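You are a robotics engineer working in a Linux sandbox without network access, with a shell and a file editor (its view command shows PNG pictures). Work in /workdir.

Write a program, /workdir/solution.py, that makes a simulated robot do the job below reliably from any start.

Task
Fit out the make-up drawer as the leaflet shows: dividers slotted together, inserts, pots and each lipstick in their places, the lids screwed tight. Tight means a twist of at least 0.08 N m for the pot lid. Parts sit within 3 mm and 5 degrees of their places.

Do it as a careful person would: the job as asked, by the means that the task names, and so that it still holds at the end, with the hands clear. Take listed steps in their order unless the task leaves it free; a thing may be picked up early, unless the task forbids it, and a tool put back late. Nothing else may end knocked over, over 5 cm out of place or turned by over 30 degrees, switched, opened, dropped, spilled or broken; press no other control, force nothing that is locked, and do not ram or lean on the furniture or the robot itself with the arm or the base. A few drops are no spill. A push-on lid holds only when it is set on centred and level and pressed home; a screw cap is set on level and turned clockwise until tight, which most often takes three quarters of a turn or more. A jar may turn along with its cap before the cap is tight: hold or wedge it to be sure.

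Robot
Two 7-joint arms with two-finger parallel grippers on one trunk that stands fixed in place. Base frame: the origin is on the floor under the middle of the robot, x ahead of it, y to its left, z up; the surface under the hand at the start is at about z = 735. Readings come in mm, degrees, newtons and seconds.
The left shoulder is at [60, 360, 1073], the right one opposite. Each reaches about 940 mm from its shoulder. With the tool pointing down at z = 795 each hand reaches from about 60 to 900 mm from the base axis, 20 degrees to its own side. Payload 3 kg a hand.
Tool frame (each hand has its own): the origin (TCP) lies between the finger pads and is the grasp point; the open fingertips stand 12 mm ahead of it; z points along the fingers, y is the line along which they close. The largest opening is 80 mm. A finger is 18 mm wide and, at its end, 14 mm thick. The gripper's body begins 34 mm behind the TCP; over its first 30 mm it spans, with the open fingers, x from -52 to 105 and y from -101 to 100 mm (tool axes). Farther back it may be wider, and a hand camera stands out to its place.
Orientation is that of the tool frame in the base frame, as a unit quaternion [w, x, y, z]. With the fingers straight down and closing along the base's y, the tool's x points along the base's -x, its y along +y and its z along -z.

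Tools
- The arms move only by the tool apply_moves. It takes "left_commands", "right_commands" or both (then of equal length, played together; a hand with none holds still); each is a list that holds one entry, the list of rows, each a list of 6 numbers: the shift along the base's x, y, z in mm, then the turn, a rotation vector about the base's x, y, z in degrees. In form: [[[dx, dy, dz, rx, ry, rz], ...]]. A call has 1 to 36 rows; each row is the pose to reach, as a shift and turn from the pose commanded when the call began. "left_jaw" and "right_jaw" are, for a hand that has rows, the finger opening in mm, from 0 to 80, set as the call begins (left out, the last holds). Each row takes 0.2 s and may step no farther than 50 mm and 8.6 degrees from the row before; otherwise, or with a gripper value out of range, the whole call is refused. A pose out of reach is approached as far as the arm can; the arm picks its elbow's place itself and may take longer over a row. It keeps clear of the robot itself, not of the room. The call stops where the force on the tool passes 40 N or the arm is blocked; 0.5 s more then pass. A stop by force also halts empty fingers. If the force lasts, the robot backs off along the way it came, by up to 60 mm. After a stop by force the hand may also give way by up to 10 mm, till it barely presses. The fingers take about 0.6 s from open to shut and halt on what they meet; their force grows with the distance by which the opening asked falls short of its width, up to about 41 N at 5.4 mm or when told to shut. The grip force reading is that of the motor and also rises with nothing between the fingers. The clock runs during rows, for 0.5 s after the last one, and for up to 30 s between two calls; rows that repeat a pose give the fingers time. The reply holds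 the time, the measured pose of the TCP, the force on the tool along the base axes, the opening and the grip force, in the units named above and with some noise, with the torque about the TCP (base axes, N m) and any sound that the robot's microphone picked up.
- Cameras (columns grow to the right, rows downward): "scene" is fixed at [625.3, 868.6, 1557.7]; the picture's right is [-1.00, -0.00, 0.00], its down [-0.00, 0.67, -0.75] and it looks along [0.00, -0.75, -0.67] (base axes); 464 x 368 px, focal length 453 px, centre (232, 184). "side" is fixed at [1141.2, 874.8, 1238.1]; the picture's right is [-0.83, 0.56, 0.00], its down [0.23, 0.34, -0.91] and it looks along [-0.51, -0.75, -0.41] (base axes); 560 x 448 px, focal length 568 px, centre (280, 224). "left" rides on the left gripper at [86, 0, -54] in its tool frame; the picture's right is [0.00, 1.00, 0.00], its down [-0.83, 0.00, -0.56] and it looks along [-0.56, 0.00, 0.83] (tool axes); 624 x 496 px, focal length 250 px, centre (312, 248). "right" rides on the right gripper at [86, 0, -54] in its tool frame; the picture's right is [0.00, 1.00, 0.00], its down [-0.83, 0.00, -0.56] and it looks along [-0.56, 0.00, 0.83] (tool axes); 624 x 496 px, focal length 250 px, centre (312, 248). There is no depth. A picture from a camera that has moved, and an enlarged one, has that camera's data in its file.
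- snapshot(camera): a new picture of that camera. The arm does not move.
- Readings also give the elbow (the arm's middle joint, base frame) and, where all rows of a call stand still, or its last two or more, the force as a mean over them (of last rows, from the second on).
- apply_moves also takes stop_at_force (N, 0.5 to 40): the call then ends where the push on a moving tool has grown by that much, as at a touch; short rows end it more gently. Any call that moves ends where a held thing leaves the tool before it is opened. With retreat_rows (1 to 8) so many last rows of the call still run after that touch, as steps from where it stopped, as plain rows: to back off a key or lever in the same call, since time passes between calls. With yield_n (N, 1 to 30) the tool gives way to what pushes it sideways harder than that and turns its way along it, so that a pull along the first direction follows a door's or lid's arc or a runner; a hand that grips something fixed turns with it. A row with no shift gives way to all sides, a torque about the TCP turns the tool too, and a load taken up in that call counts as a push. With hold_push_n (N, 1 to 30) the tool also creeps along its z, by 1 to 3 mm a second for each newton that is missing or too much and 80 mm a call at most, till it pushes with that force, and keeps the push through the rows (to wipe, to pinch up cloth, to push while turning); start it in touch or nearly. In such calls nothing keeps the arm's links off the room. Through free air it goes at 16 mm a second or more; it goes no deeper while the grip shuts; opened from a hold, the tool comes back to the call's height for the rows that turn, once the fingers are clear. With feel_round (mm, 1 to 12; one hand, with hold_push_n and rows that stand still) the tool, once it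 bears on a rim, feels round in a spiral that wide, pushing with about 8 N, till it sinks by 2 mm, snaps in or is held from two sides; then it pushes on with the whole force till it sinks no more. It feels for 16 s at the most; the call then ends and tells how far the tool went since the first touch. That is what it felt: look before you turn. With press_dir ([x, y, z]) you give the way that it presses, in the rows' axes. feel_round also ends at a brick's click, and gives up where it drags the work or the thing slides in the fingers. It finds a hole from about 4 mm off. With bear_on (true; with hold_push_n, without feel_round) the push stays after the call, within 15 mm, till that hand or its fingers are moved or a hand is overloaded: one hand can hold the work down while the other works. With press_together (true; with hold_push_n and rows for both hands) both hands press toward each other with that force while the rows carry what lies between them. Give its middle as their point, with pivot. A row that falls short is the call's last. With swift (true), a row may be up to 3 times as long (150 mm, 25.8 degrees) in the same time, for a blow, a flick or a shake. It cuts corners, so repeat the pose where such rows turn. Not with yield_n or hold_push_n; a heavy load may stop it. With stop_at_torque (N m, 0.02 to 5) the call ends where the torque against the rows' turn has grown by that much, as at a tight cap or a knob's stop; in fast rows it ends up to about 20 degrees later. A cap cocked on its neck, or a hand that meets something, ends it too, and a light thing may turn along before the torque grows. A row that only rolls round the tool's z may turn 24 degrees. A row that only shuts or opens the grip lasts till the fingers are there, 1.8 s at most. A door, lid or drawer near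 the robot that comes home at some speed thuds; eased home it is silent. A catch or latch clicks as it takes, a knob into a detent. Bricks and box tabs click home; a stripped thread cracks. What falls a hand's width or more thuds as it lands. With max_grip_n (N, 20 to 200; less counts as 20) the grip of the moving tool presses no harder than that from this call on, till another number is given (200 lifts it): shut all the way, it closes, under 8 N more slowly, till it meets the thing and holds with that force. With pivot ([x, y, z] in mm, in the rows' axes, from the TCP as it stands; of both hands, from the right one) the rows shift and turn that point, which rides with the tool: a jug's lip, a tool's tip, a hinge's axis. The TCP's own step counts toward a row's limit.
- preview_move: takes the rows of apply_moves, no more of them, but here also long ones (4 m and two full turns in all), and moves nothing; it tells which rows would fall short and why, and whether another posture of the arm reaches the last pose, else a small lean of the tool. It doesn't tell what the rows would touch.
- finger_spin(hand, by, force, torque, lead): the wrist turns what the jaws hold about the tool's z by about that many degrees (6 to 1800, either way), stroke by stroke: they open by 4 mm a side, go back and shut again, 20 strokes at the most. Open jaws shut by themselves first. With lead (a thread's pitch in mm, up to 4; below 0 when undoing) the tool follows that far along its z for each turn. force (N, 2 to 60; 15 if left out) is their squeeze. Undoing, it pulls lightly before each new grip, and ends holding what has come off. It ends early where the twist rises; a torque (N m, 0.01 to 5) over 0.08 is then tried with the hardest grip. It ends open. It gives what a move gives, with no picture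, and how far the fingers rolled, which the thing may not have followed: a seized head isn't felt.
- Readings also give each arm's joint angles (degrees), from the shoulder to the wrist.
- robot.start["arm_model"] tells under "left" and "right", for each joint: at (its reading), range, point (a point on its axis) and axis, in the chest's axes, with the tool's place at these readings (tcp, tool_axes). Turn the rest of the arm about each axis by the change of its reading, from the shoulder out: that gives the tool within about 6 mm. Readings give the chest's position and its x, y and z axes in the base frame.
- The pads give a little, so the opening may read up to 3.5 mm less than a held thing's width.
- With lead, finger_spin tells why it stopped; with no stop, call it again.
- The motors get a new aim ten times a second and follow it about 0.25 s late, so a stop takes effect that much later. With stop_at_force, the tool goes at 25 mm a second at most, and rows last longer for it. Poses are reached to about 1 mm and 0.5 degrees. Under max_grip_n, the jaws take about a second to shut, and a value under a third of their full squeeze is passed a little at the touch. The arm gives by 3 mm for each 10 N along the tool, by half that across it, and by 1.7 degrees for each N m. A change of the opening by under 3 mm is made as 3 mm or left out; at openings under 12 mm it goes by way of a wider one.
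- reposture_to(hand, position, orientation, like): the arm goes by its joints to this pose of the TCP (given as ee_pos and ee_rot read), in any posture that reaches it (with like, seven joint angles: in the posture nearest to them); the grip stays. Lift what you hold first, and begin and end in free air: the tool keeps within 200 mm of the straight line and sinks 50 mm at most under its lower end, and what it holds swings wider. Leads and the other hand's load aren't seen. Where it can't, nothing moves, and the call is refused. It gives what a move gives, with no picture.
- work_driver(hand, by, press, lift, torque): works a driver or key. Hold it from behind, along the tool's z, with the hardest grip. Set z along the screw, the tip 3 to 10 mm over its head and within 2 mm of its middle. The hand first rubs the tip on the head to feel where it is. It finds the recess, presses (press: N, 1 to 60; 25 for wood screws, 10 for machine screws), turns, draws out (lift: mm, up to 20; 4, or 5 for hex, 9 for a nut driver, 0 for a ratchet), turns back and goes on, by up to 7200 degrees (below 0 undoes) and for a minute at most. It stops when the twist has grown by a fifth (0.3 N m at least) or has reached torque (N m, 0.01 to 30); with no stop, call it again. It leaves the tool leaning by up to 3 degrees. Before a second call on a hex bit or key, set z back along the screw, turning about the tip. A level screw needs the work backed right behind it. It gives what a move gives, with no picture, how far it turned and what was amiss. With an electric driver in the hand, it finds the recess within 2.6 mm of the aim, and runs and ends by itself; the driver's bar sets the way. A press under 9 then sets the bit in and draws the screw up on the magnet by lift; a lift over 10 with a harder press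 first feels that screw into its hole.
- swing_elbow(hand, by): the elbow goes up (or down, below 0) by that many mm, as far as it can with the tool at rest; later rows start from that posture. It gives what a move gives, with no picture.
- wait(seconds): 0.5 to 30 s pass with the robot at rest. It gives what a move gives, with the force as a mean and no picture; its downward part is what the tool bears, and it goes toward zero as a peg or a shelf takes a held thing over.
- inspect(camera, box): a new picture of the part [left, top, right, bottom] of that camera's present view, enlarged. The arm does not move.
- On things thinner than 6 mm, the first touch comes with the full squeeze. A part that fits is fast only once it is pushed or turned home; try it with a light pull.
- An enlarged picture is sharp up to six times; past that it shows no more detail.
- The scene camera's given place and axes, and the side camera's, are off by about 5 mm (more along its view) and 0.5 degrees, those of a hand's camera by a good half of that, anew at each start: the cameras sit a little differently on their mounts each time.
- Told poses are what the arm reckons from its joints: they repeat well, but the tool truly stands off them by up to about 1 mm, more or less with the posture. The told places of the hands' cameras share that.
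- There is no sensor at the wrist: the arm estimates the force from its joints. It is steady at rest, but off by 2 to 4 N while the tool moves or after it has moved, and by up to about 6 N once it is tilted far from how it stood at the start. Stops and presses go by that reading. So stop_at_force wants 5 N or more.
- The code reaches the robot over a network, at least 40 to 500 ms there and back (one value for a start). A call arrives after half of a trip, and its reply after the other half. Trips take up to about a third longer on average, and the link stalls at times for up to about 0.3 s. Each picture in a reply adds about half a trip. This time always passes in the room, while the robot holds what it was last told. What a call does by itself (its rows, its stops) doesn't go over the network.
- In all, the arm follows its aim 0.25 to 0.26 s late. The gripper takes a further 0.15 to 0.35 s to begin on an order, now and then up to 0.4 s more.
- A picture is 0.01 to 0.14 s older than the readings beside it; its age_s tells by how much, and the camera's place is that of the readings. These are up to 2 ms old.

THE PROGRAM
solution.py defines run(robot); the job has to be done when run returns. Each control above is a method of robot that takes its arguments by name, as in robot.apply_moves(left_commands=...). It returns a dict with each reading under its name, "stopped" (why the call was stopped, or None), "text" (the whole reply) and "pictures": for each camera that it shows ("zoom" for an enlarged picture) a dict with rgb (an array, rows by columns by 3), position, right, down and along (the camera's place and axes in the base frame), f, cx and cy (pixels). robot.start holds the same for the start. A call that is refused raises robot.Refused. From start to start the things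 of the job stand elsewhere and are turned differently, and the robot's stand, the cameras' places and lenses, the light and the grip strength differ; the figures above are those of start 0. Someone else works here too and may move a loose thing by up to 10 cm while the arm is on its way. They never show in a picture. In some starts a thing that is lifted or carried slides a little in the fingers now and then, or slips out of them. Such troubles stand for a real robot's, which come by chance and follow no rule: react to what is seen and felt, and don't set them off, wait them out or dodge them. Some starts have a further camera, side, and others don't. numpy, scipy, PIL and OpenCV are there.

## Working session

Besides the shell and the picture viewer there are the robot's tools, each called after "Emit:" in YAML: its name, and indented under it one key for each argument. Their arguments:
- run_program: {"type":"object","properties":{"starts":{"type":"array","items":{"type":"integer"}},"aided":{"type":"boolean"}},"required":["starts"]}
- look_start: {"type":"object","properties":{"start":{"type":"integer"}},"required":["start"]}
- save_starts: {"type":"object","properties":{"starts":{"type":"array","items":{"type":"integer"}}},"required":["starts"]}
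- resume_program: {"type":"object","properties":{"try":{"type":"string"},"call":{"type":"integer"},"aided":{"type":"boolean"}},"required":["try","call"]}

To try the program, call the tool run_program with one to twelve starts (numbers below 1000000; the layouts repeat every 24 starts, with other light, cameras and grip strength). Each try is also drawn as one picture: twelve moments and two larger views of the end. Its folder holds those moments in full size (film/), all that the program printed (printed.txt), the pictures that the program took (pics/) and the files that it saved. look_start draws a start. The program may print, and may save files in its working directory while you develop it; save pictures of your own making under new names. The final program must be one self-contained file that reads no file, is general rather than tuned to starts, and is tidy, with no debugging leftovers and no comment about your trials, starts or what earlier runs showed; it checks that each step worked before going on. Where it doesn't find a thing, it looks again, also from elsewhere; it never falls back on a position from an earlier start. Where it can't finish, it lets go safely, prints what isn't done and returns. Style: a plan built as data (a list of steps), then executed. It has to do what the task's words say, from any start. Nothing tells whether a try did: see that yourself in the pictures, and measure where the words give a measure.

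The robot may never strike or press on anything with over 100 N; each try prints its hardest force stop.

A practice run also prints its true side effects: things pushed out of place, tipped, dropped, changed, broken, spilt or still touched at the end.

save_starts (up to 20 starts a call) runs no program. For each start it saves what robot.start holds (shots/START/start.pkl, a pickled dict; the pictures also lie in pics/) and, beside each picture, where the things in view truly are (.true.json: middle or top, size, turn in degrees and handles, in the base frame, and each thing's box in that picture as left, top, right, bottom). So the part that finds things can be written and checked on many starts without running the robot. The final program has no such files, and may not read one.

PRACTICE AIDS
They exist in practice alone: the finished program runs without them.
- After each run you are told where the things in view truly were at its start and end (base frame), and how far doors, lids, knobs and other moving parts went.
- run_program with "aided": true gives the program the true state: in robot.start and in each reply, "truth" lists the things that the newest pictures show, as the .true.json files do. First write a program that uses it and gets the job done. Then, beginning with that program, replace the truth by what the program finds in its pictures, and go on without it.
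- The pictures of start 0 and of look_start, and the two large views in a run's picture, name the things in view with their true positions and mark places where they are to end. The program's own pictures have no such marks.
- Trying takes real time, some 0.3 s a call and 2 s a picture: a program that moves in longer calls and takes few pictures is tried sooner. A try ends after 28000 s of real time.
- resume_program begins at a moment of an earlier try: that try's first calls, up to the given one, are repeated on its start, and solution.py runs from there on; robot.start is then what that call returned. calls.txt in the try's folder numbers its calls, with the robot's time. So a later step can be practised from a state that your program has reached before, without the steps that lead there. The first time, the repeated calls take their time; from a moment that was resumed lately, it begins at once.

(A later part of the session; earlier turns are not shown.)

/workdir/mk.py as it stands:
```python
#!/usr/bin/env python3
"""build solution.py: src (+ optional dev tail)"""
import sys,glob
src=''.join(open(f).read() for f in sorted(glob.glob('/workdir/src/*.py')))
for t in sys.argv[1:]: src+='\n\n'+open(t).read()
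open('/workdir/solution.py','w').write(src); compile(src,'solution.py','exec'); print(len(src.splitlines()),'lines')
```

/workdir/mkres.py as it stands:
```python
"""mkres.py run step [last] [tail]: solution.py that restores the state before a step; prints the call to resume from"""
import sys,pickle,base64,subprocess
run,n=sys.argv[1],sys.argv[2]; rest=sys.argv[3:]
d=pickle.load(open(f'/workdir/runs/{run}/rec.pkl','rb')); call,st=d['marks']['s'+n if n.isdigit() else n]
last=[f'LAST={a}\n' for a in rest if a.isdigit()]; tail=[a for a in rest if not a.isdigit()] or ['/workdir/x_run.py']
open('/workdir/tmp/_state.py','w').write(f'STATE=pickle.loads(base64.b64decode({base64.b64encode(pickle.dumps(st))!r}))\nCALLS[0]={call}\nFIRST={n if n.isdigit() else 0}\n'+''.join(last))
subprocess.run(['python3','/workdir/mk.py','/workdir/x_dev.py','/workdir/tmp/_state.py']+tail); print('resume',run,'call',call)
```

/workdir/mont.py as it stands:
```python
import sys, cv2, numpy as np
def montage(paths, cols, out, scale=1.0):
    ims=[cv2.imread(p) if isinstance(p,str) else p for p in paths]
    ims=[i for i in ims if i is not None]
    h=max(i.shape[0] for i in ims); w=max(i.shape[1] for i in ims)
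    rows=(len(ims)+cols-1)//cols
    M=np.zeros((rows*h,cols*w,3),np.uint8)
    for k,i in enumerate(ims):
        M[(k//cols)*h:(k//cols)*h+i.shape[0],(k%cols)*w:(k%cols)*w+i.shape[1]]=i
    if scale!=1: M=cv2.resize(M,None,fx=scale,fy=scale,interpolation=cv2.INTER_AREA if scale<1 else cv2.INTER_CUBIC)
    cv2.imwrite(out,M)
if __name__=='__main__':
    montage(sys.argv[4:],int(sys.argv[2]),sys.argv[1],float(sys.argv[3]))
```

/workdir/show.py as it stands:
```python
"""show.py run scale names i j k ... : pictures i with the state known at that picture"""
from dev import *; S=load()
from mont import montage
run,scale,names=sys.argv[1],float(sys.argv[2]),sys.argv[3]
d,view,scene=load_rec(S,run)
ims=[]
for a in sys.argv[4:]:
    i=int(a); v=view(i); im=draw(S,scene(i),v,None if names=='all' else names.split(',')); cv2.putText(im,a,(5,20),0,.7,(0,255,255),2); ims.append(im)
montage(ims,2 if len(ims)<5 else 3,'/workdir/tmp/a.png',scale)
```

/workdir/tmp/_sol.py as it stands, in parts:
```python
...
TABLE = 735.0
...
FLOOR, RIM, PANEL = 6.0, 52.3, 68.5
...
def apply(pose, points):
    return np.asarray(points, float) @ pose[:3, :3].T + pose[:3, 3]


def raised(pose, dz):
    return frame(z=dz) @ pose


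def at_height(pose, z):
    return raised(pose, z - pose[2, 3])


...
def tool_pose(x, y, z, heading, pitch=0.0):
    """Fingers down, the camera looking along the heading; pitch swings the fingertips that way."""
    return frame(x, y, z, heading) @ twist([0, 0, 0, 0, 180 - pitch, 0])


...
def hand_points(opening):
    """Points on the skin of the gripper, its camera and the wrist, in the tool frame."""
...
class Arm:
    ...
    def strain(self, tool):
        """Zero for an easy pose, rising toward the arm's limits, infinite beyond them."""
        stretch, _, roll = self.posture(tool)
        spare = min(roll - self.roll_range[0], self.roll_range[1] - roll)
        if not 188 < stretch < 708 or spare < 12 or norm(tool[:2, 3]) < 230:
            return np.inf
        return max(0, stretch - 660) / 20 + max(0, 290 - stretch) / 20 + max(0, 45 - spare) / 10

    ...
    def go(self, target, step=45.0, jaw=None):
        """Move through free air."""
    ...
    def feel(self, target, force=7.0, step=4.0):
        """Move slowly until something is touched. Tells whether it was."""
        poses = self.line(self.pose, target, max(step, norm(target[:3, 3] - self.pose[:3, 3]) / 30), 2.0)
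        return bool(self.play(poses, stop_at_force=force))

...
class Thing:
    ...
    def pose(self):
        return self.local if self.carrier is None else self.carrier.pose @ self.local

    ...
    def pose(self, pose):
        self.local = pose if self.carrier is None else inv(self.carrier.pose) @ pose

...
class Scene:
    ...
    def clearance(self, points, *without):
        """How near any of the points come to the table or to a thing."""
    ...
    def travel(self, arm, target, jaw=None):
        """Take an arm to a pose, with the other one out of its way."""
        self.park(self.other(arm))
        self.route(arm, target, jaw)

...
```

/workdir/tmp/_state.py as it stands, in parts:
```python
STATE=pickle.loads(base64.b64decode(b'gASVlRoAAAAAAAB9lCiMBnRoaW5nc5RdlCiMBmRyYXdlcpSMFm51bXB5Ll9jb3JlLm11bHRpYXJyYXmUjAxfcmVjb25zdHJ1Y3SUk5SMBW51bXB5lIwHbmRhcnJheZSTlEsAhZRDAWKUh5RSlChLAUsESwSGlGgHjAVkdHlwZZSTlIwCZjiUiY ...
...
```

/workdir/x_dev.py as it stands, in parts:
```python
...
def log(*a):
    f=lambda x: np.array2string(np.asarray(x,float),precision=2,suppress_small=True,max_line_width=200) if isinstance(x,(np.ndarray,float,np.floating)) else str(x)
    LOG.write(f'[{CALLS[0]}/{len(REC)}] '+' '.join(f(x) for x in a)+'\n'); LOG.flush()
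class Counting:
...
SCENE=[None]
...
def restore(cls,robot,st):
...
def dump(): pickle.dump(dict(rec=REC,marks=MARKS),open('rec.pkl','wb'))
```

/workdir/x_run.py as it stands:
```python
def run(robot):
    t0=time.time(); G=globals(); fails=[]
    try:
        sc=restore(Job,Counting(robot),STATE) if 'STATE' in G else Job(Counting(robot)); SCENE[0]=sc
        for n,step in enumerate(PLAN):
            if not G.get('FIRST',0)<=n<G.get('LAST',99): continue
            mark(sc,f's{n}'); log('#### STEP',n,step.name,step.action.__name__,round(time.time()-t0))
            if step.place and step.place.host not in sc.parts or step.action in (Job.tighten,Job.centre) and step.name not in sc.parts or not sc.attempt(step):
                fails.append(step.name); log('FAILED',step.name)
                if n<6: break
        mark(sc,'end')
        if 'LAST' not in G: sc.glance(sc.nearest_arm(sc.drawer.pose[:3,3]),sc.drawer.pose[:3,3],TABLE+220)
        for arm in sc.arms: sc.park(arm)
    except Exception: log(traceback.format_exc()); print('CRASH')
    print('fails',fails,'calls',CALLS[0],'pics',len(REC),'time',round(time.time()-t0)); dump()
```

```bash
cd /workdir && cut -c1-170 runs/030_start27/log.txt | grep -E 'TROUBLE|stopped|SLID|RETRY|way|down|check|rub|TIGHT|sought|LET GO|FAILED|relay| pot \[' | head -150
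```

```text
[75/22] way long divider left cost 3.53 at [-32.   0.] pitch 0 stretch 670 635 13. 13 0.
[96/32] down True 0.21 [-0.31  1.16  0.21  0.5  -0.05 -0.04] [-2.2 -0.2  0.4]
[100/34] check long divider [-0.16 -0.26  0.44  0.01  0.05 -0.04] 0.93 332
[101/34] way long divider left cost 3.96 at [-96.   0.] pitch 0 stretch 638 609 18 13 6.
[119/42] down False -0.13 [ 0.3   0.58  5.87  0.23 -0.1  -0.18] [0.  0.6 1.2]
[123/44] check long divider [-0.72  0.18  0.37  0.    0.09 -0.3 ] 0.84 320
[124/44] way short divider left cost 0.96 at [-10.   0.] pitch 0 stretch 655 612 13. 13 0.
[143/52] down True -0.63 [-0.29  0.34 -0.63  0.45  0.21  0.42] [-2.2 -1.5  0.7]
[147/54] check short divider [-0.    0.16  0.47  0.    0.02  0.23] 0.9 168
[148/54] way short divider left cost 0.95 at [-10.   0.] pitch 0 stretch 640 583 13. 13 0.
[167/62] down True -0. [-0.53  0.4  -0.   -0.25 -0.06 -0.08] [0.1 1.1 1.8]
[171/64] check short divider [-0.   -0.15  0.44  0.    0.03 -0.16] 0.98 168
[172/64] way short divider left cost 1.57 at [-10.   0.] pitch 0 stretch 671 560 13. 13 0.
[203/80] down True 0.27 [ 0.04 -0.52  0.27  0.03  0.29  0.29] [-1.5  0.   0. ]
[207/82] check short divider [-0.   -0.28  0.46 -0.    0.02  0.11] 0.96 168
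[208/82] way pin caddy left cost 1.87 at [0. 0.] pitch 0 stretch 348 548 71 65 10.
[228/91] down False 0.39 [-0.22 -0.19 10.39  0.25  0.33  0.1 ] [-0.6 -0.8 -0.5]
[232/93] check pin caddy [-1.44  1.06  1.27  0.02 -0.01 -0.08] 0.88 310
[233/93] way ring pad left cost 2.89 at [-0. -0.] pitch 0 stretch 549 578 71 65 14.
[249/100] down False 0.05 [-0.24 -0.39 14.05  0.09 -0.06  0.34] [-0.9 -0.4  0.1]
[253/102] check ring pad [ 0.06 -2.98  0.76 -0.03  0.05  0.12] 0.76 156
[255/102] way lipstick stand right cost 1.38 at [-0. -0.] pitch 0 stretch 526 389 71 65 0.
[255/102] relay to [ 445.69 -102.16] 5.57 60
[271/109] down True -0.05 [ 1.36  2.12 -0.05 -0.19  0.06  0.01] [-0.3  0.1  2.1]
[275/109] way lipstick stand left cost 5.19 at [-0. -0.] pitch 0 stretch 524 662 71 65 12.
[299/120] down False 0.46 [-1.26 -0.15 12.47 -0.16  0.29  0.18] [ 0.  -1.6  0.1]
[303/122] check lipstick stand [-0.9  -0.74  0.78 -0.29  0.01  0.19] 0.95 578
[304/122] way red lipstick left cost 0.2 at [-0.  0.] pitch 0 stretch 407 654 30 24 0.
[324/131] down False -1.2 [ 0.47  0.2  -1.2  -0.33 -0.17  0.16] [-1.2 -0.9  4. ]
[328/133] check red lipstick [ 0.1   0.45 -0.21  0.01  0.01  1.03] 0.83 134
[329/133] way orange lipstick left cost 1.79 at [-0.  0.] pitch 0 stretch 678 641 30 24 4.
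[361/150] down False -0.51 [ 0.29  0.05  3.49 -0.4  -0.13  0.12] [-1.7  0.5 -0.1]
[365/152] check orange lipstick [ 0.74 -0.6   0.44  0.    0.01  0.68] 0.84 136
[366/152] way black lipstick left cost 1.06 at [ 0. -0.] pitch 0 stretch 612 676 30 24 0.
[383/159] down False -0.17 [-0.25 -0.26 -0.17 -0.16  0.18 -0.21] [-1.9  0.2  4.5]
[387/161] check black lipstick [ 0.37 -0.57 -0.45  0.05 -0.    0.39] 0.81 129
[388/161] way blue lipstick left cost 2.68 at [-0.  0.] pitch 0 stretch 312 666 30 24 14.
[414/174] down False -0.94 [-0.76  0.15 13.06 -0.34 -0.27 -0.23] [-1.4  0.7  0.2]
[418/176] check blue lipstick [ 0.59 -0.42 -0.28 -0.09  0.02 -0.75] 0.87 136
[419/176] way pot left cost 1.75 at [-0.69  0.69] pitch -7 stretch 319 666 47 36. 0.
[423/178] relook pot [-0.04  1.89 -0.   -0.   -0.    0.55] 0.98 249
[425/179] relook pot [ 0.04 -0.01 -0.    0.    0.    0.01] 0.97 249
[440/185] down False -0.08 [-0.18 -1.87 -0.08 -0.55 -0.25 -0.08] [-2.1  0.2  3.8]
[444/187] check pot [ 0.12 -0.97  0.39  0.   -0.12 -0.16] 0.93 210
[445/187] way pot left cost 0.42 at [-0.  0.] pitch 0 stretch 430 619 47 36. 0.
[450/189] relook pot [-0.04  2.43 -0.    0.    0.    0.18] 0.96 249
[452/190] relook pot [ 0.24 -0.23 -0.    0.   -0.   -0.02] 0.94 249
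[466/196] down True 0.32 [-0.09 -0.43  0.33 -0.13  0.18 -0.  ] [-2.1 -0.7  0.9]
[470/198] check pot [-0.47  0.04  0.02  0.07  0.03 -0.03] 0.95 256
[471/198] way pot left cost 0.54 at [0. 0.] pitch 0 stretch 477 580 47 36. 0.
[474/200] relook pot [ 0.36  1.92 -0.    0.   -0.    1.05] 0.96 249
[476/201] relook pot [-0.14 -0.53 -0.   -0.    0.    0.12] 0.98 249
[490/207] down False -0.28 [ 0.11 -0.41 -0.28 -0.06 -0.25  0.12] [-0.8 -1.1  3.4]
[495/209] check pot [ 0.19  0.17 -0.42  0.07 -0.04 -0.09] 0.97 204
[497/209] way pot right cost 1.56 at [-0.  0.] pitch 0 stretch 503 604 47 36. 0.
[500/211] relook pot [-0.05 -0.1  -0.    0.    0.   -0.15] 0.98 249
[502/212] relook pot [ 0.38 -0.33 -0.    0.   -0.   -0.03] 0.99 249
[516/218] down False -0.07 [ 0.34 -1.2  -0.07  0.18 -0.26  0.15] [-1.7 -0.2  5.1]
[520/220] check pot [-1.78  0.46 -0.02  0.15  0.08  0.1 ] 0.99 210
[522/220] way lid left cost 5.55 at [-5.07 -5.07] pitch 21 stretch 486 623 49. 43. 2.
[535/225] host pot [ 0.21  2.34 -0.58  0.06  0.08  0.84] 1. 79
[538/227] host pot [-0.56  0.49 -0.26  0.02  0.03  0.08] 0.81 42
[541/229] host pot [ 0.4  -0.12 -0.39  0.02  0.06  0.32] 0.86 44
[544/231] host pot [-0.41  0.03 -0.36  0.04  0.04 -0.02] 0.82 44
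[547/233] host pot [-0.23  0.5  -0.36  0.02  0.04  0.05] 0.76 41
[550/235] host pot [ 0.05 -0.28 -0.24  0.04  0.04 -0.23] 0.79 47
[553/237] host pot [ 0.21 -0.06 -0.24  0.02  0.06  0.29] 0.83 41
[555/237] down False 0.67 [-0.6   0.18  2.67  0.05 -0.23 -0.1 ] [ 0.1 -1.7  1.1]
[559/239] check lid [ 2.94  0.5   1.42  0.06 -0.11  0.  ] 0.9 146
[561/240] pot [-97.43  65.64   6.61   0.41  -0.45 179.68] 0.98 118
[565/240] rub left 0 -280 turned -280.06 False z 29.52 -1. off [ 0.53 -0.39 -1.38] [ 2.47 -0.77] [-0.9  1.3 23. ]
[571/241] pot [ -95.39   62.95    6.82   -0.4     0.45 -178.94] 0.8 102
[575/241] rub left 0 -280 turned -279.99 False z 27.69 -1.2 off [ 0.77 -0.35 -0.35] [ 1.55 -0.05] [-3.   2.7 22.1]
[581/242] pot [ -96.2    63.7     6.79   -0.4     0.45 -179.16] 0.7 109
[585/242] rub left 0 -280 turned -279.55 False z 26.23 -0.3 off [ 0.87 -0.99 -0.09] [ 1.79 -3.71] [-2.7 -6.4 23.6]
[591/243] pot [-97.58  63.63   6.92   0.42  -0.42 175.05] 0.99 111
[595/243] rub left 0 -280 turned -279.62 False z 25.4 0.3 off [ 0.94 -0.21 -0.9 ] [ 2.92 -0.98] [-5.6  1.2 26.3]
[601/244] pot [-102.27   67.44    6.75    0.43   -0.37  166.16] 0.29 115
[601/244] TROUBLE back left lid the lid is not on its pot
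[604/245] pot [-102.05   64.59    6.73    0.41   -0.44  178.36] 0.3 117
[604/245] TROUBLE back left lid the lid is not on its pot
[607/246] pot [-102.54   65.07    6.8     0.42   -0.43  176.39] 0.31 118
[607/246] TROUBLE back left lid the lid is not on its pot
[610/247] pot [-102.25   68.24    6.78    0.43   -0.38  166.82] 0.34 125
[610/247] TROUBLE back left lid the lid is not on its pot
[613/248] pot [-102.18   64.86    6.74    0.42   -0.43  176.53] 0.26 118
[613/248] TROUBLE back left lid the lid is not on its pot
[616/249] pot [-102.6    67.96    6.73    0.43   -0.37  165.93] 0.38 125
[620/249]    stopped: stopped in row 3 (left hand): the torque grew by the amount asked; the commanded pose is now the measured one
[620/249] rub left 0 -280 turned -0.32 True z 25.53 0.6 off [ 2.24 -0.71 -1.07] [6.47 2.08] [-1.5 -0.1  1.9]
[623/250] pot [-106.95   71.68    7.08    0.43   -0.39  169.05] 0.75 124
[627/250] rub left 0 -40 turned -39.64 False z 25.22 -0.1 off [ 1.43 -0.46 -0.88] [ 1.93 -2.37] [-2.3 -2.  22.8]
[631/251] pot [-107.04   71.17    6.93    0.42   -0.43  176.71] 0.78 90
[635/251] rub left 18 -8. turned -8.01 False z 25.3 -0.5 off [ 1.7  -0.99 -0.8 ] [ 3.02 -1.52] [ 7.7 -0.2 21.4]
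[639/252] pot [-101.01   66.7     7.01    0.43   -0.39  169.02] 0.88 86
[643/252] rub left 18 -8. turned -7.78 False z 25.06 -0.2 off [ 1.49 -1.37 -0.94] [ 3.97 -1.19] [ 6.4 -2.1 23.6]
[647/253] pot [-100.38   66.17    6.99    0.41   -0.44  177.48] 0.92 119
[651/253]    stopped: stopped in row 13 (left hand): the force on the tool passed its limit at 40 N (the readings are from after the stop); the commanded pose is now the 
[651/253] rub left 0 -280 turned -83.54 True z 25.36 0. off [ 1.26 -1.11 -0.84] [ 1.31 -5.38] [-1.  -2.   2.5]
[656/254] pot [-106.25   63.38    6.8     0.41   -0.44  177.96] 0.49 139
[660/254] rub left 0 -40 turned -40.06 False z 25.56 0.1 off [ 0.81 -1.63 -0.84] [ 2.14 -1.11] [-4.7 -0.8 25. ]
[665/255] pot [-105.72   67.05    6.96    0.42   -0.42  175.11] 0.85 84
[669/255]    stopped: stopped in row 9 (left hand): the torque grew by the amount asked; the commanded pose is now the measured one
[669/255] rub left 6 -104. turned -49.09 True z 25.54 0. off [ 1.78 -1.03 -0.56] [ 2.33 -6.17] [-2.3 -0.8  3.1]
[675/256] pot [-105.94   66.28    6.95    0.42   -0.43  175.67] 0.83 92
[679/256] rub left 21 -40 turned -39.82 False z 25.02 0. off [ 1.12 -0.83 -1.08] [ 0.4 -4.3] [-2.4 -5.1 25.6]
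[683/257] pot [-104.35   65.62    6.99    0.42   -0.42  175.21] 0.82 91
[687/257] rub left 21 -64. turned -63.76 False z 25.07 0. off [ 1.   -1.17 -1.23] [-1.43 -4.6 ] [-9.9 -6.2 23.1]
[691/258] pot [-106.48   66.65    6.99    0.42   -0.42  174.06] 0.84 90
[695/258] rub left 21 -72. turned -71.71 False z 24.88 0. off [ 0.85 -0.53 -1.12] [-0.31 -4.71] [-7.9 -5.  23.7]
[699/259] pot [-109.51   68.08    6.95    0.43   -0.39  169.02] 0.68 91
[703/259] rub left 21 -64. turned -63.77 False z 25.54 -0.2 off [ 1.04 -0.99 -0.96] [-0.78 -5.15] [-9.6 -5.6 24.5]
[707/260] pot [-108.42   68.63    6.91    0.42   -0.41  173.01] 0.78 85
[711/260]    stopped: stopped in row 3 (left hand): the torque grew by the amount asked; the commanded pose is now the measured one
[711/260] rub left 21 -48. turned -1.15 True z 25.38 0.5 off [ 1.27 -0.63 -1.12] [5.59 2.16] [-1.8 -2.2  4.6]
[714/261] pot [-104.62   65.8     6.94    0.41   -0.44  178.43] 0.85 91
[718/261]    stopped: stopped in row 4 (left hand): the torque grew by the amount asked; the commanded pose is now the measured one
[718/261] rub left 21 -40 turned -7.73 True z 25.22 0.6 off [ 1.32 -1.23 -1.18] [4.4  1.99] [-0.1 -1.5 -1. ]
[719/261] TIGHT after 476.37
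[722/263] pot [-102.76   62.02    5.95   -0.      0.07  178.56] 0.92 97
[726/263] rub left 21 1.44 turned 1.17 False z 25.3 0.1 off [ 0.55 -0.06 -0.8 ] [0.66 1.73] [-0.5  1.6  5.6]
[730/265] pot [-107.25   63.1     6.22   -0.18    0.08 -179.4 ] 0.68 104
[734/265] rub left 21 -0.6 turned -0.21 False z 25.42 -0.1 off [0.74 0.24 0.03] [0.96 1.4 ] [0.4 3.4 7.9]
[738/267] pot [-107.84   63.35    6.11    0.16    0.08 -179.57] 0.68 111
[742/267] rub left 21 -0.43 turned -0.42 False z 25.37 -0.3 off [ 1.12 -0.31 -0.05] [0.3  1.18] [0.8 0.2 4.7]
[746/269] pot [-107.68   63.7     6.04    0.11    0.08 -179.48] 0.69 108
[750/269] rub left 21 -0.52 turned -0.42 False z 25.24 -0.2 off [-0.01 -0.59 -0.13] [0.95 0.86] [ 1.3 -0.3  5.2]
[754/271] pot [-107.89   64.64    6.07    0.23    0.03 -179.48] 0.68 107
[758/271] rub left 21 -0.52 turned -0.53 False z 25.27 0.2 off [ 0.61 -0.15 -0.07] [0.36 0.26] [ 1.  -1.2  5.6]
[762/273] pot [-107.02   65.61    6.46   -0.1     0.14 -178.99] 0.72 105
[766/273] rub left 21 -1.01 turned -0.98 False z 25.22 0.2 off [-0.1  -0.31 -0.15] [1.35 0.94] [2.3 1.2 5.7]
[767/273] TROUBLE back left lid the pot does not stay in the middle of its cell
[772/275] pot [-110.27   67.47    6.82    0.28   -0.33  179.4 ] 0.53 53
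[776/275] rub left 6 0.6 turned 0.47 False z 25.86 0.1 off [ 0.37 -0.57  0.54] [0.86 0.3 ] [-0.3  0.7  6.6]
[780/277] pot [-105.78   65.71    5.06    0.45    0.22  179.95] 0.74 72
[784/277] rub left 6 0.05 turned 0.24 False z 25.78 0.3 off [ 1.06 -0.26 -0.28] [1.13 0.85] [2.1 0.7 4.5]
[788/279] pot [-105.85   65.85    5.08    0.45    0.25  179.75] 0.71 72
[792/279] rub left 6 0.25 turned -0.01 False z 26.24 0. off [ 0.87 -0.09  0.26] [0.82 0.93] [1.3 2.2 7.5]
[796/281] pot [-106.18   66.09    5.06    0.43    0.27  179.75] 0.79 72
[800/281] rub left 6 0.25 turned 0.61 False z 25.99 0.1 off [ 0.31 -0.64 -0.46] [1.41 0.98] [2.9 2.6 5.5]
[804/283] pot [-105.81   66.25    5.12    0.44    0.23  179.81] 0.69 67
[808/283] rub left 6 0.19 turned 0.09 False z 25.85 0.2 off [ 1.03 -0.36 -0.33] [1.38 0.93] [-0.8  1.1  8.7]
[812/285] pot [-101.78   66.16    5.08    0.41    0.23  179.68] 0.65 80
[816/285] rub left 6 0.32 turned 0.14 False z 25.93 0. off [ 1.28 -0.59 -0.03] [1.23 1.6 ] [0.3 1.8 6. ]
[817/285] TROUBLE back left lid the pot does not stay in the middle of its cell
[821/287] pot [-103.9    66.06    5.51    0.33    0.08  178.6 ] 0.65 84
[825/287] rub left 0 1.4 turned 1.38 False z 26. 0. off [ 0.57 -0.42 -0.03] [1.71 1.99] [1.4 2.2 6.3]
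[829/289] pot [-105.38   66.14    5.46    0.4     0.12  178.27] 0.61 79
[833/289] rub left 0 1.73 turned 1.49 False z 25.95 0.2 off [ 0.47 -1.08 -0.14] [1.8  2.35] [2.7 3.4 4.8]
[837/291] pot [-104.08   65.82    5.35    0.36    0.12  179.41] 0.6 81
```

```bash
cd /workdir && awk '/STEP 20/,0' runs/030_start27/log.txt | cut -c1-170 | grep -vE '^\S+ (load|miss|host)' | head -90
```

```text
[936/315] #### STEP 20 back right lid fit_in 948
[937/315] way lid left cost 1.23 at [-3.54  3.54] pitch 0 stretch 469 592 49. 43. 0.
[941/316]   watch lid True 0.86 72 0.83
[941/316]   watch lid False 0.89 73 0.77
[942/317] relook lid [-1.54  0.94  0.   -0.    0.    0.  ] 0.99 71
[944/318] relook lid [-0.1  -0.15  0.   -0.   -0.    0.  ] 1. 71
[946/318] grip lid 38.4 [ 0.13  0.39 -0.1  -0.   -0.26  0.03]
[962/326] down True 0.45 [ 0.9   0.31  0.45  0.05 -0.3  -0.06] [-2.2 -1.1  0.8]
[966/328] check lid [-0.04 -0.89  1.26 -0.02  0.07  0.  ] 0.87 144
[966/328] == mark s21
[966/328] #### STEP 21 back right lid tighten 968
[969/329] pot [ 98.74  64.63   6.12   0.08   0.07 179.02] 0.98 81
[973/329]    stopped: stopped in row 9 (left hand): the torque grew by the amount asked; the commanded pose is now the measured one
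[973/329] rub left 0 -280 turned -55.01 True z 29.53 -0.1 off [ 1.34 -0.78 -1.37] [-0.82 -2.56] [-2.1 -1.   1.2]
[976/330] pot [ 97.4   64.99   6.09   0.08   0.07 178.08] 0.79 82
[980/330]    stopped: stopped in row 22 (left hand): the torque grew by the amount asked; the commanded pose is now the measured one
[980/330] rub left 0 -280 turned -163.73 True z 29.36 -0.6 off [ 1.06 -1.51  0.02] [ 1.13 -3.01] [-1.3 -0.2  3.5]
[984/331] pot [ 96.34  65.24   6.14   0.08   0.07 179.68] 0.82 85
[988/331]    stopped: stopped in row 36 (left hand): the torque grew by the amount asked; the commanded pose is now the measured one
[988/331] rub left 0 -280 turned -279.88 True z 28.31 -0.9 off [ 0.37 -0.47 -0.18] [ 0.17 -1.68] [-2.3  0.1  2.8]
[992/332] pot [ 96.09  65.84   6.09   0.08   0.07 179.11] 0.76 85
[996/332] rub left 0 -40 turned -39.75 False z 26.96 0. off [ 1.2  -1.05 -0.08] [ 1.64 -1.57] [-2.6  0.  23.9]
[999/333] pot [ 96.71  63.58   6.06   0.08   0.07 178.97] 0.8 86
[1003/333] rub left 0 -280 turned -279.43 False z 26.79 -0.5 off [ 1.27 -1.25 -0.26] [-1.67 -2.69] [-5.9 -3.  24.7]
[1007/334] pot [ 93.58  62.94   6.2    0.07   0.07 175.09] 0.88 96
[1011/334] rub left 0 -280 turned -279.98 False z 25.65 0.5 off [ 1.29 -1.38 -0.75] [-0.75 -1.72] [-6.  -1.3 25.9]
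[1015/335] pot [ 88.51  60.08   6.22   0.07   0.07 174.88] 0.72 103
[1019/335]    stopped: stopped in row 6 (left hand): the torque grew by the amount asked; the commanded pose is now the measured one
[1019/335] rub left 0 -40 turned -24.5 True z 25.84 0.3 off [ 1.34 -1.04 -0.86] [ 0.75 -0.89] [-2.9  0.8  1. ]
[1020/335] TIGHT after 1122.29
[1020/335] == mark s22
[1020/335] #### STEP 22 back right lid centre 1063
[1023/337] pot [ 94.16  61.22   6.62   0.07  -0.68 179.2 ] 0.95 95
[1027/337] rub left 0 0.8 turned 0.72 False z 25.53 0.2 off [-0.4  -0.21 -0.67] [0.38 0.32] [-1.8  0.   5.6]
[1031/339] pot [  93.11   66.28    5.79   -0.11    0.07 -179.67] 0.85 104
[1035/339] rub left 0 -0.33 turned -0. False z 25.37 0.1 off [ 0.65 -0.01 -0.26] [0.88 0.07] [ 0.6 -1.3  6.1]
[1039/341] pot [  95.89   64.9     6.02   -0.13    0.1  -179.93] 0.8 113
[1039/341] == mark s23
[1039/341] #### STEP 23 front left lid fit_in 1079
[1040/341] way lid left cost 1.13 at [-0. -5.] pitch 0 stretch 370 587 49. 43. 0.
[1044/342]   watch lid False 0.97 74 0.62
[1044/342]   watch lid True 0.72 72 0.83
[1045/343] relook lid [ 0.23 -0.36  0.    0.    0.    0.  ] 0.94 71
[1047/344] relook lid [-3.02  5.69  0.   -0.   -0.   -0.  ] 0.24 71
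[1047/344] TROUBLE front left lid not where it was: lid
[1057/347] sought lid True [ 33.68 -64.99  -0.  ]
[1058/347] way lid left cost 1.47 at [ 3.54 -3.54] pitch 0 stretch 423 587 49. 43. 0.
[1060/348]   watch lid False 0.77 73 0.83
[1060/348]   watch lid True 0.76 72 0.83
[1061/349] relook lid [0.25 0.19 0.   0.   0.   0.  ] 0.93 71
[1063/350] relook lid [ 0.62 -0.14  0.   -0.   -0.    0.  ] 0.93 71
[1064/350] TROUBLE front left lid the fingers met something on the way down to the lid
[1066/350] way lid left cost 1.52 at [ 3.54 -3.54] pitch 0 stretch 370 587 49. 43. 0.
[1068/351]   watch lid True 0.83 72 0.83
[1068/351]   watch lid False 0.78 74 0.77
[1069/352] relook lid [ 0.51 -0.2   0.    0.    0.    0.  ] 0.99 71
[1071/353] relook lid [ 0.22 -0.04  0.   -0.   -0.    0.  ] 0.97 71
[1072/353] TROUBLE front left lid the fingers met something on the way down to the lid
[1074/353] way lid left cost 1.52 at [ 3.54 -3.54] pitch 0 stretch 371 587 49. 43. 0.
[1076/354]   watch lid True 0.85 71 0.83
[1076/354]   watch lid False 0.81 74 0.79
[1077/355] relook lid [-0.28 -0.03  0.   -0.    0.    0.  ] 0.99 71
[1079/356] relook lid [ 0.44  0.19  0.   -0.   -0.   -0.  ] 0.99 71
[1080/356] TROUBLE front left lid the fingers met something on the way down to the lid
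[1082/356] way lid left cost 1.52 at [ 3.54 -3.54] pitch 0 stretch 371 587 49. 43. 0.
[1084/357]   watch lid True 0.93 72 0.83
[1084/357]   watch lid False 0.77 74 0.8
[1085/358] relook lid [-0.36 -0.14  0.    0.   -0.   -0.  ] 0.99 71
[1087/359] relook lid [ 0.26  0.16  0.   -0.   -0.    0.  ] 0.97 71
[1088/359] TROUBLE front left lid the fingers met something on the way down to the lid
[1090/359] way lid left cost 1.52 at [ 3.54 -3.54] pitch 0 stretch 371 587 49. 43. 0.
[1092/360]   watch lid True 0.88 72 0.82
[1092/360]   watch lid False 0.73 74 0.77
[1093/361] relook lid [-0.18 -0.14  0.    0.   -0.    0.  ] 0.99 71
[1095/362] relook lid [ 0.07 -0.11  0.   -0.   -0.   -0.  ] 0.97 71
[1096/362] TROUBLE front left lid the fingers met something on the way down to the lid
[1097/362] FAILED front left lid
[1097/362] == mark s24
[1097/362] #### STEP 24 front left lid tighten 1124
[1097/362] FAILED front left lid
[1097/362] == mark s25
[1097/362] #### STEP 25 front left lid centre 1124
[1097/362] FAILED front left lid
[1097/362] == mark s26
[1097/362] #### STEP 26 front right lid fit_in 1124
[1098/362] way lid left cost 1.13 at [5. 0.] pitch 0 stretch 371 482 49. 43. 0.
[1100/363]   watch lid True 0.9 72 0.82
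[1100/363]   watch lid False 0.85 66 0.77
[1101/364] relook lid [-0.39  0.02  0.   -0.    0.   -0.  ] 0.99 71
[1103/365] relook lid [ 0.67  0.11  0.    0.   -0.   -0.  ] 0.97 71
```

View /workdir/runs/030_start27/film.png

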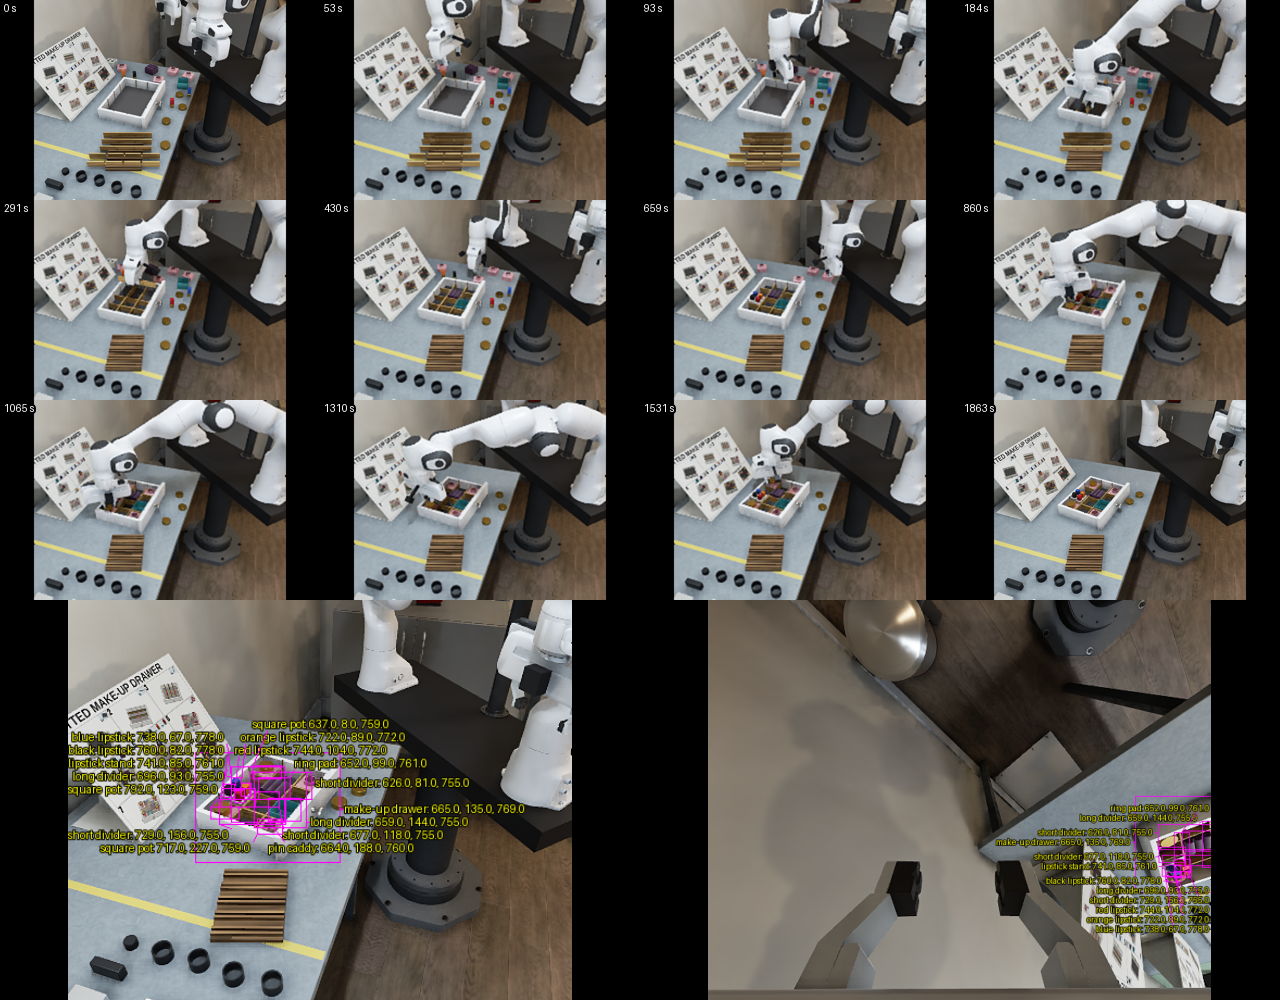

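```bash
cd /workdir && sed -n '1062,1066p;1071,1073p' runs/030_start27/calls.txt | cut -c1-400; python3 show.py 030_start27 0.8 all 347 349 350 352 362 364
```

```text
1062 1742.3 s apply_moves
1063 1742.5 s inspect
1064 1744.9 s apply_moves
1065 1748.3 s apply_moves
1066 1749.3 s preview_move
1071 1753.7 s inspect
1072 1756.0 s apply_moves
1073 1759.3 s apply_moves
```

View /workdir/tmp/a.png

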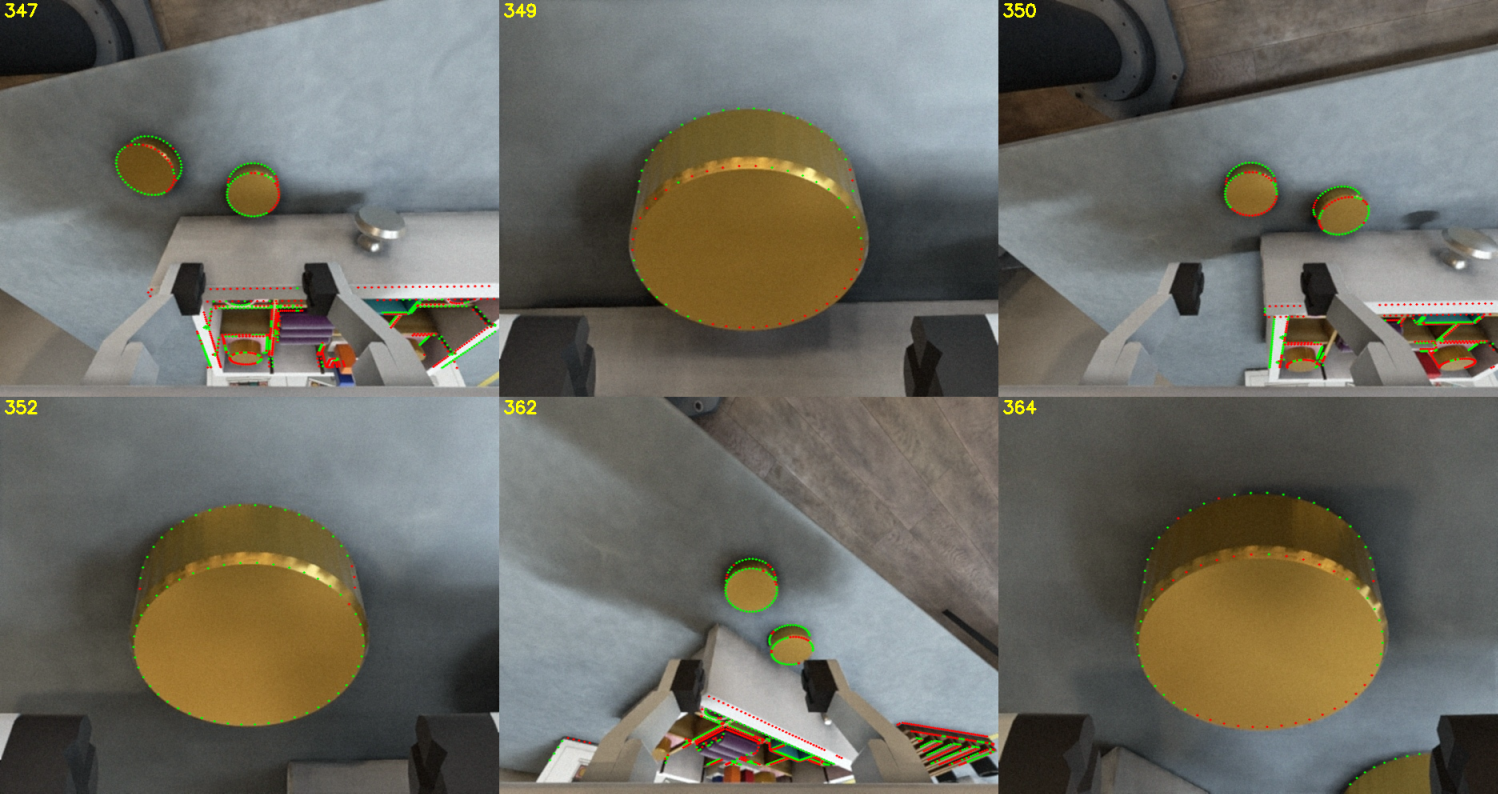

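```bash
cd /workdir && cat > x_h.py <<'E'
def run(robot):
    sc=restore(Job,Counting(robot),STATE); SCENE[0]=sc
    try:
        arm=sc.arms[0]; D=sc.drawer.pose
        def probe(x,d,head,pitch):
            tool=D@tool_pose(x,-120-d,0,head,pitch); tool=at_height(tool,TABLE+16)
            if sc.clearance(apply(tool,hand_points(20)[:56]),sc.drawer)<2 or arm.strain(tool)==np.inf: log('skip',x,d,head,pitch); return
            if not PROBED or PROBED[-1]!=head: sc.travel(arm,raised(tool,60),0)
            else: arm.go(raised(tool,45))
            PROBED.append(head)
            t=arm.feel(tool,5,2.5)
            P=apply(inv(arm.pose)@D,[[x,-120,PANEL],[x,-106,PANEL]])
            log('probe x',x,'d',d,'head',head,'pitch',pitch,t,'tcp z',arm.pose[2,3]-TABLE,'panel edges in tool',P[0,[0,2]],P[1,[0,2]])
            arm.go(at_height(arm.pose,TABLE+62))
        PROBED=[]
        for x in (110,):
            for pitch in (0,-15):
                for d in (18,24,30,37,44,51,58,65): probe(x,d,90,pitch)
        for x in (140,160,175,190): probe(x,40,90,0)
        for pitch in (0,15):
            for d in (18,24,30,40,55,70,85,100): probe(110,d,-90,pitch)
        z=robot.inspect(camera='scene',box=[0,0,463,367])
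    except Exception: log(traceback.format_exc()); print('CRASH')
    dump()
E
python3 mkres.py 030_start27 1 x_h.py
```

```text
1651 lines
resume 030_start27 call 73
```

Emit:
resume_program:
  try: "030_start27"
  call: 73

```text
start 27: the program ran to its end; ended at 222 s after 55 calls; force stops 0; side effects: none; picture: runs/031_start27/film.png
truly, at the start (base frame, mm): make-up drawer middle [671.0, 132.0, 769.0], turned -135.0 degrees; long divider middle [852.0, 446.0, 759.0], turned -27.0 degrees; long divider middle [836.0, 415.0, 759.0], turned -27.0 degrees; short divider middle [820.0, 384.0, 759.0], turned -27.0 degrees; short divider middle [804.0, 353.0, 759.0], turned -27.0 degrees; short divider middle [789.0, 322.0, 759.0], turned -27.0 degrees; lipstick stand middle [659.0, -288.0, 755.0], turned -39.0 degrees; ring pad middle [476.0, -107.0, 755.0], turned -63.0 degrees; pin caddy middle [390.0, 99.0, 754.0], turned -126.0 degrees; red lipstick middle [528.0, 224.0, 760.0], turned -14.0 degrees; orange lipstick middle [641.0, -128.0, 760.0], turned -98.0 degrees; black lipstick middle [593.0, -81.0, 760.0], turned -99.0 degrees; blue lipstick middle [407.0, 187.0, 760.0], turned -126.0 degrees; square pot middle [324.0, 47.0, 753.0], turned -53.0 degrees; square pot middle [491.0, 10.0, 753.0], turned -125.0 degrees; square pot middle [371.0, -40.0, 753.0], turned -139.0 degrees
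truly, at the end (base frame, mm): make-up drawer middle [673.0, 131.0, 769.0], turned -134.0 degrees; long divider middle [852.0, 446.0, 759.0], turned -27.0 degrees; long divider middle [836.0, 415.0, 759.0], turned -27.0 degrees; short divider middle [820.0, 384.0, 759.0], turned -27.0 degrees; short divider middle [804.0, 353.0, 759.0], turned -27.0 degrees; short divider middle [789.0, 322.0, 759.0], turned -27.0 degrees; lipstick stand middle [659.0, -288.0, 755.0], turned -39.0 degrees; ring pad middle [476.0, -107.0, 755.0], turned -63.0 degrees; pin caddy middle [425.0, 35.0, 754.0], turned -131.0 degrees; red lipstick middle [528.0, 224.0, 760.0], turned -14.0 degrees; orange lipstick middle [641.0, -128.0, 760.0], turned -98.0 degrees; black lipstick middle [593.0, -81.0, 760.0], turned -99.0 degrees; blue lipstick middle [407.0, 187.0, 760.0], turned -126.0 degrees; square pot middle [324.0, 47.0, 753.0], turned -53.0 degrees; square pot middle [491.0, 10.0, 753.0], turned -125.0 degrees; square pot middle [371.0, -40.0, 753.0], turned -139.0 degrees
```

```bash
cd /workdir && cut -c1-170 $(ls -d runs/* | tail -1)/log.txt
```

```text
[81/0] probe x 110 d 18 head 90 pitch 0 True tcp z 33.2 panel edges in tool [-17.43 -35.24] [-31.43 -35.18]
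[84/0] probe x 110 d 24 head 90 pitch 0 True tcp z 23. panel edges in tool [-23.91 -45.55] [-37.91 -45.58]
[87/0] probe x 110 d 30 head 90 pitch 0 True tcp z 22.6 panel edges in tool [-29.   -45.96] [-43.   -45.99]
[90/0] probe x 110 d 37 head 90 pitch 0 True tcp z 22.4 panel edges in tool [-37.12 -45.91] [-51.12 -45.83]
[93/0] probe x 110 d 44 head 90 pitch 0 True tcp z 22.7 panel edges in tool [-43.77 -45.7 ] [-57.77 -45.67]
[96/0] probe x 110 d 51 head 90 pitch 0 True tcp z 23. panel edges in tool [-50.41 -45.71] [-64.41 -45.77]
[97/0] skip 110 58 90 0
[97/0] skip 110 65 90 0
[99/0] probe x 110 d 18 head 90 pitch -15 True tcp z 39. panel edges in tool [ -9.49 -33.12] [-23.01 -36.76]
[102/0] probe x 110 d 24 head 90 pitch -15 True tcp z 37.6 panel edges in tool [-15.17 -35.93] [-28.71 -39.49]
[105/0] probe x 110 d 30 head 90 pitch -15 True tcp z 33.7 panel edges in tool [-20.15 -41.36] [-33.68 -44.95]
[108/0] probe x 110 d 37 head 90 pitch -15 True tcp z 35. panel edges in tool [-26.41 -41.63] [-39.95 -45.21]
[111/0] probe x 110 d 44 head 90 pitch -15 True tcp z 37.1 panel edges in tool [-34.33 -41.56] [-47.86 -45.14]
[112/0] skip 110 51 90 -15
[112/0] skip 110 58 90 -15
[112/0] skip 110 65 90 -15
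[114/0] probe x 140 d 40 head 90 pitch 0 True tcp z 22.5 panel edges in tool [-40.84 -45.82] [-54.84 -45.76]
[117/0] probe x 160 d 40 head 90 pitch 0 True tcp z 22.3 panel edges in tool [-40.02 -46.13] [-54.02 -46.1 ]
[120/0] probe x 175 d 40 head 90 pitch 0 False tcp z 15.9 panel edges in tool [-39.48 -52.72] [-53.48 -52.77]
[121/0] skip 190 40 90 0
[121/0] skip 110 18 -90 0
[121/0] skip 110 24 -90 0
[121/0] skip 110 30 -90 0
[121/0] skip 110 40 -90 0
[121/0] skip 110 55 -90 0
[121/0] skip 110 70 -90 0
[121/0] skip 110 85 -90 0
[121/0] skip 110 100 -90 0
[126/0] probe x 110 d 18 head -90 pitch 15 True tcp z 38.6 panel edges in tool [  9.95 -33.53] [ 23.49 -37.09]
[127/0] skip 110 24 -90 15
[127/0] skip 110 30 -90 15
[127/0] skip 110 40 -90 15
[127/0] skip 110 55 -90 15
[127/0] skip 110 70 -90 15
[127/0] skip 110 85 -90 15
[127/0] skip 110 100 -90 15
```

```bash
cd /workdir && python3 - <<'E'
s=open('x_h.py').read()
a=s.index("        for x in (110,):"); b=s.index("        z=robot")
s=s[:a]+"""        for pitch in (0,14,28):
            for d in (26,38,50,62,74,86,98,110): probe(0,-14-d,90,pitch)
"""+s[b:]
s=s.replace("TABLE+16)","TABLE+25)").replace("raised(tool,45)","raised(tool,65)").replace("TABLE+62","TABLE+90").replace("raised(tool,60)","raised(tool,70)")
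open('x_h.py','w').write(s)
E
python3 mkres.py 030_start27 1 x_h.py
```

```text
1647 lines
resume 030_start27 call 73
```

Emit:
resume_program:
  try: "030_start27"
  call: 73

```text
start 27: the program ran to its end; ended at 314 s after 78 calls; force stops 0; side effects: none; picture: runs/032_start27/film.png
truly, at the start (base frame, mm): make-up drawer middle [671.0, 132.0, 769.0], turned -135.0 degrees; long divider middle [852.0, 446.0, 759.0], turned -27.0 degrees; long divider middle [836.0, 415.0, 759.0], turned -27.0 degrees; short divider middle [820.0, 384.0, 759.0], turned -27.0 degrees; short divider middle [804.0, 353.0, 759.0], turned -27.0 degrees; short divider middle [789.0, 322.0, 759.0], turned -27.0 degrees; lipstick stand middle [659.0, -288.0, 755.0], turned -39.0 degrees; ring pad middle [476.0, -107.0, 755.0], turned -63.0 degrees; pin caddy middle [390.0, 99.0, 754.0], turned -126.0 degrees; red lipstick middle [528.0, 224.0, 760.0], turned -14.0 degrees; orange lipstick middle [641.0, -128.0, 760.0], turned -98.0 degrees; black lipstick middle [593.0, -81.0, 760.0], turned -99.0 degrees; blue lipstick middle [407.0, 187.0, 760.0], turned -126.0 degrees; square pot middle [324.0, 47.0, 753.0], turned -53.0 degrees; square pot middle [491.0, 10.0, 753.0], turned -125.0 degrees; square pot middle [371.0, -40.0, 753.0], turned -139.0 degrees
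truly, at the end (base frame, mm): make-up drawer middle [671.0, 132.0, 769.0], turned -135.0 degrees; long divider middle [852.0, 446.0, 759.0], turned -27.0 degrees; long divider middle [836.0, 415.0, 759.0], turned -27.0 degrees; short divider middle [820.0, 384.0, 759.0], turned -27.0 degrees; short divider middle [804.0, 353.0, 759.0], turned -27.0 degrees; short divider middle [789.0, 322.0, 759.0], turned -27.0 degrees; lipstick stand middle [659.0, -288.0, 755.0], turned -39.0 degrees; ring pad middle [476.0, -107.0, 755.0], turned -63.0 degrees; pin caddy middle [390.0, 99.0, 754.0], turned -126.0 degrees; red lipstick middle [528.0, 224.0, 760.0], turned -14.0 degrees; orange lipstick middle [641.0, -128.0, 760.0], turned -98.0 degrees; black lipstick middle [593.0, -81.0, 760.0], turned -99.0 degrees; blue lipstick middle [407.0, 187.0, 760.0], turned -126.0 degrees; square pot middle [324.0, 47.0, 753.0], turned -53.0 degrees; square pot middle [491.0, 10.0, 753.0], turned -125.0 degrees; square pot middle [371.0, -40.0, 753.0], turned -139.0 degrees
```

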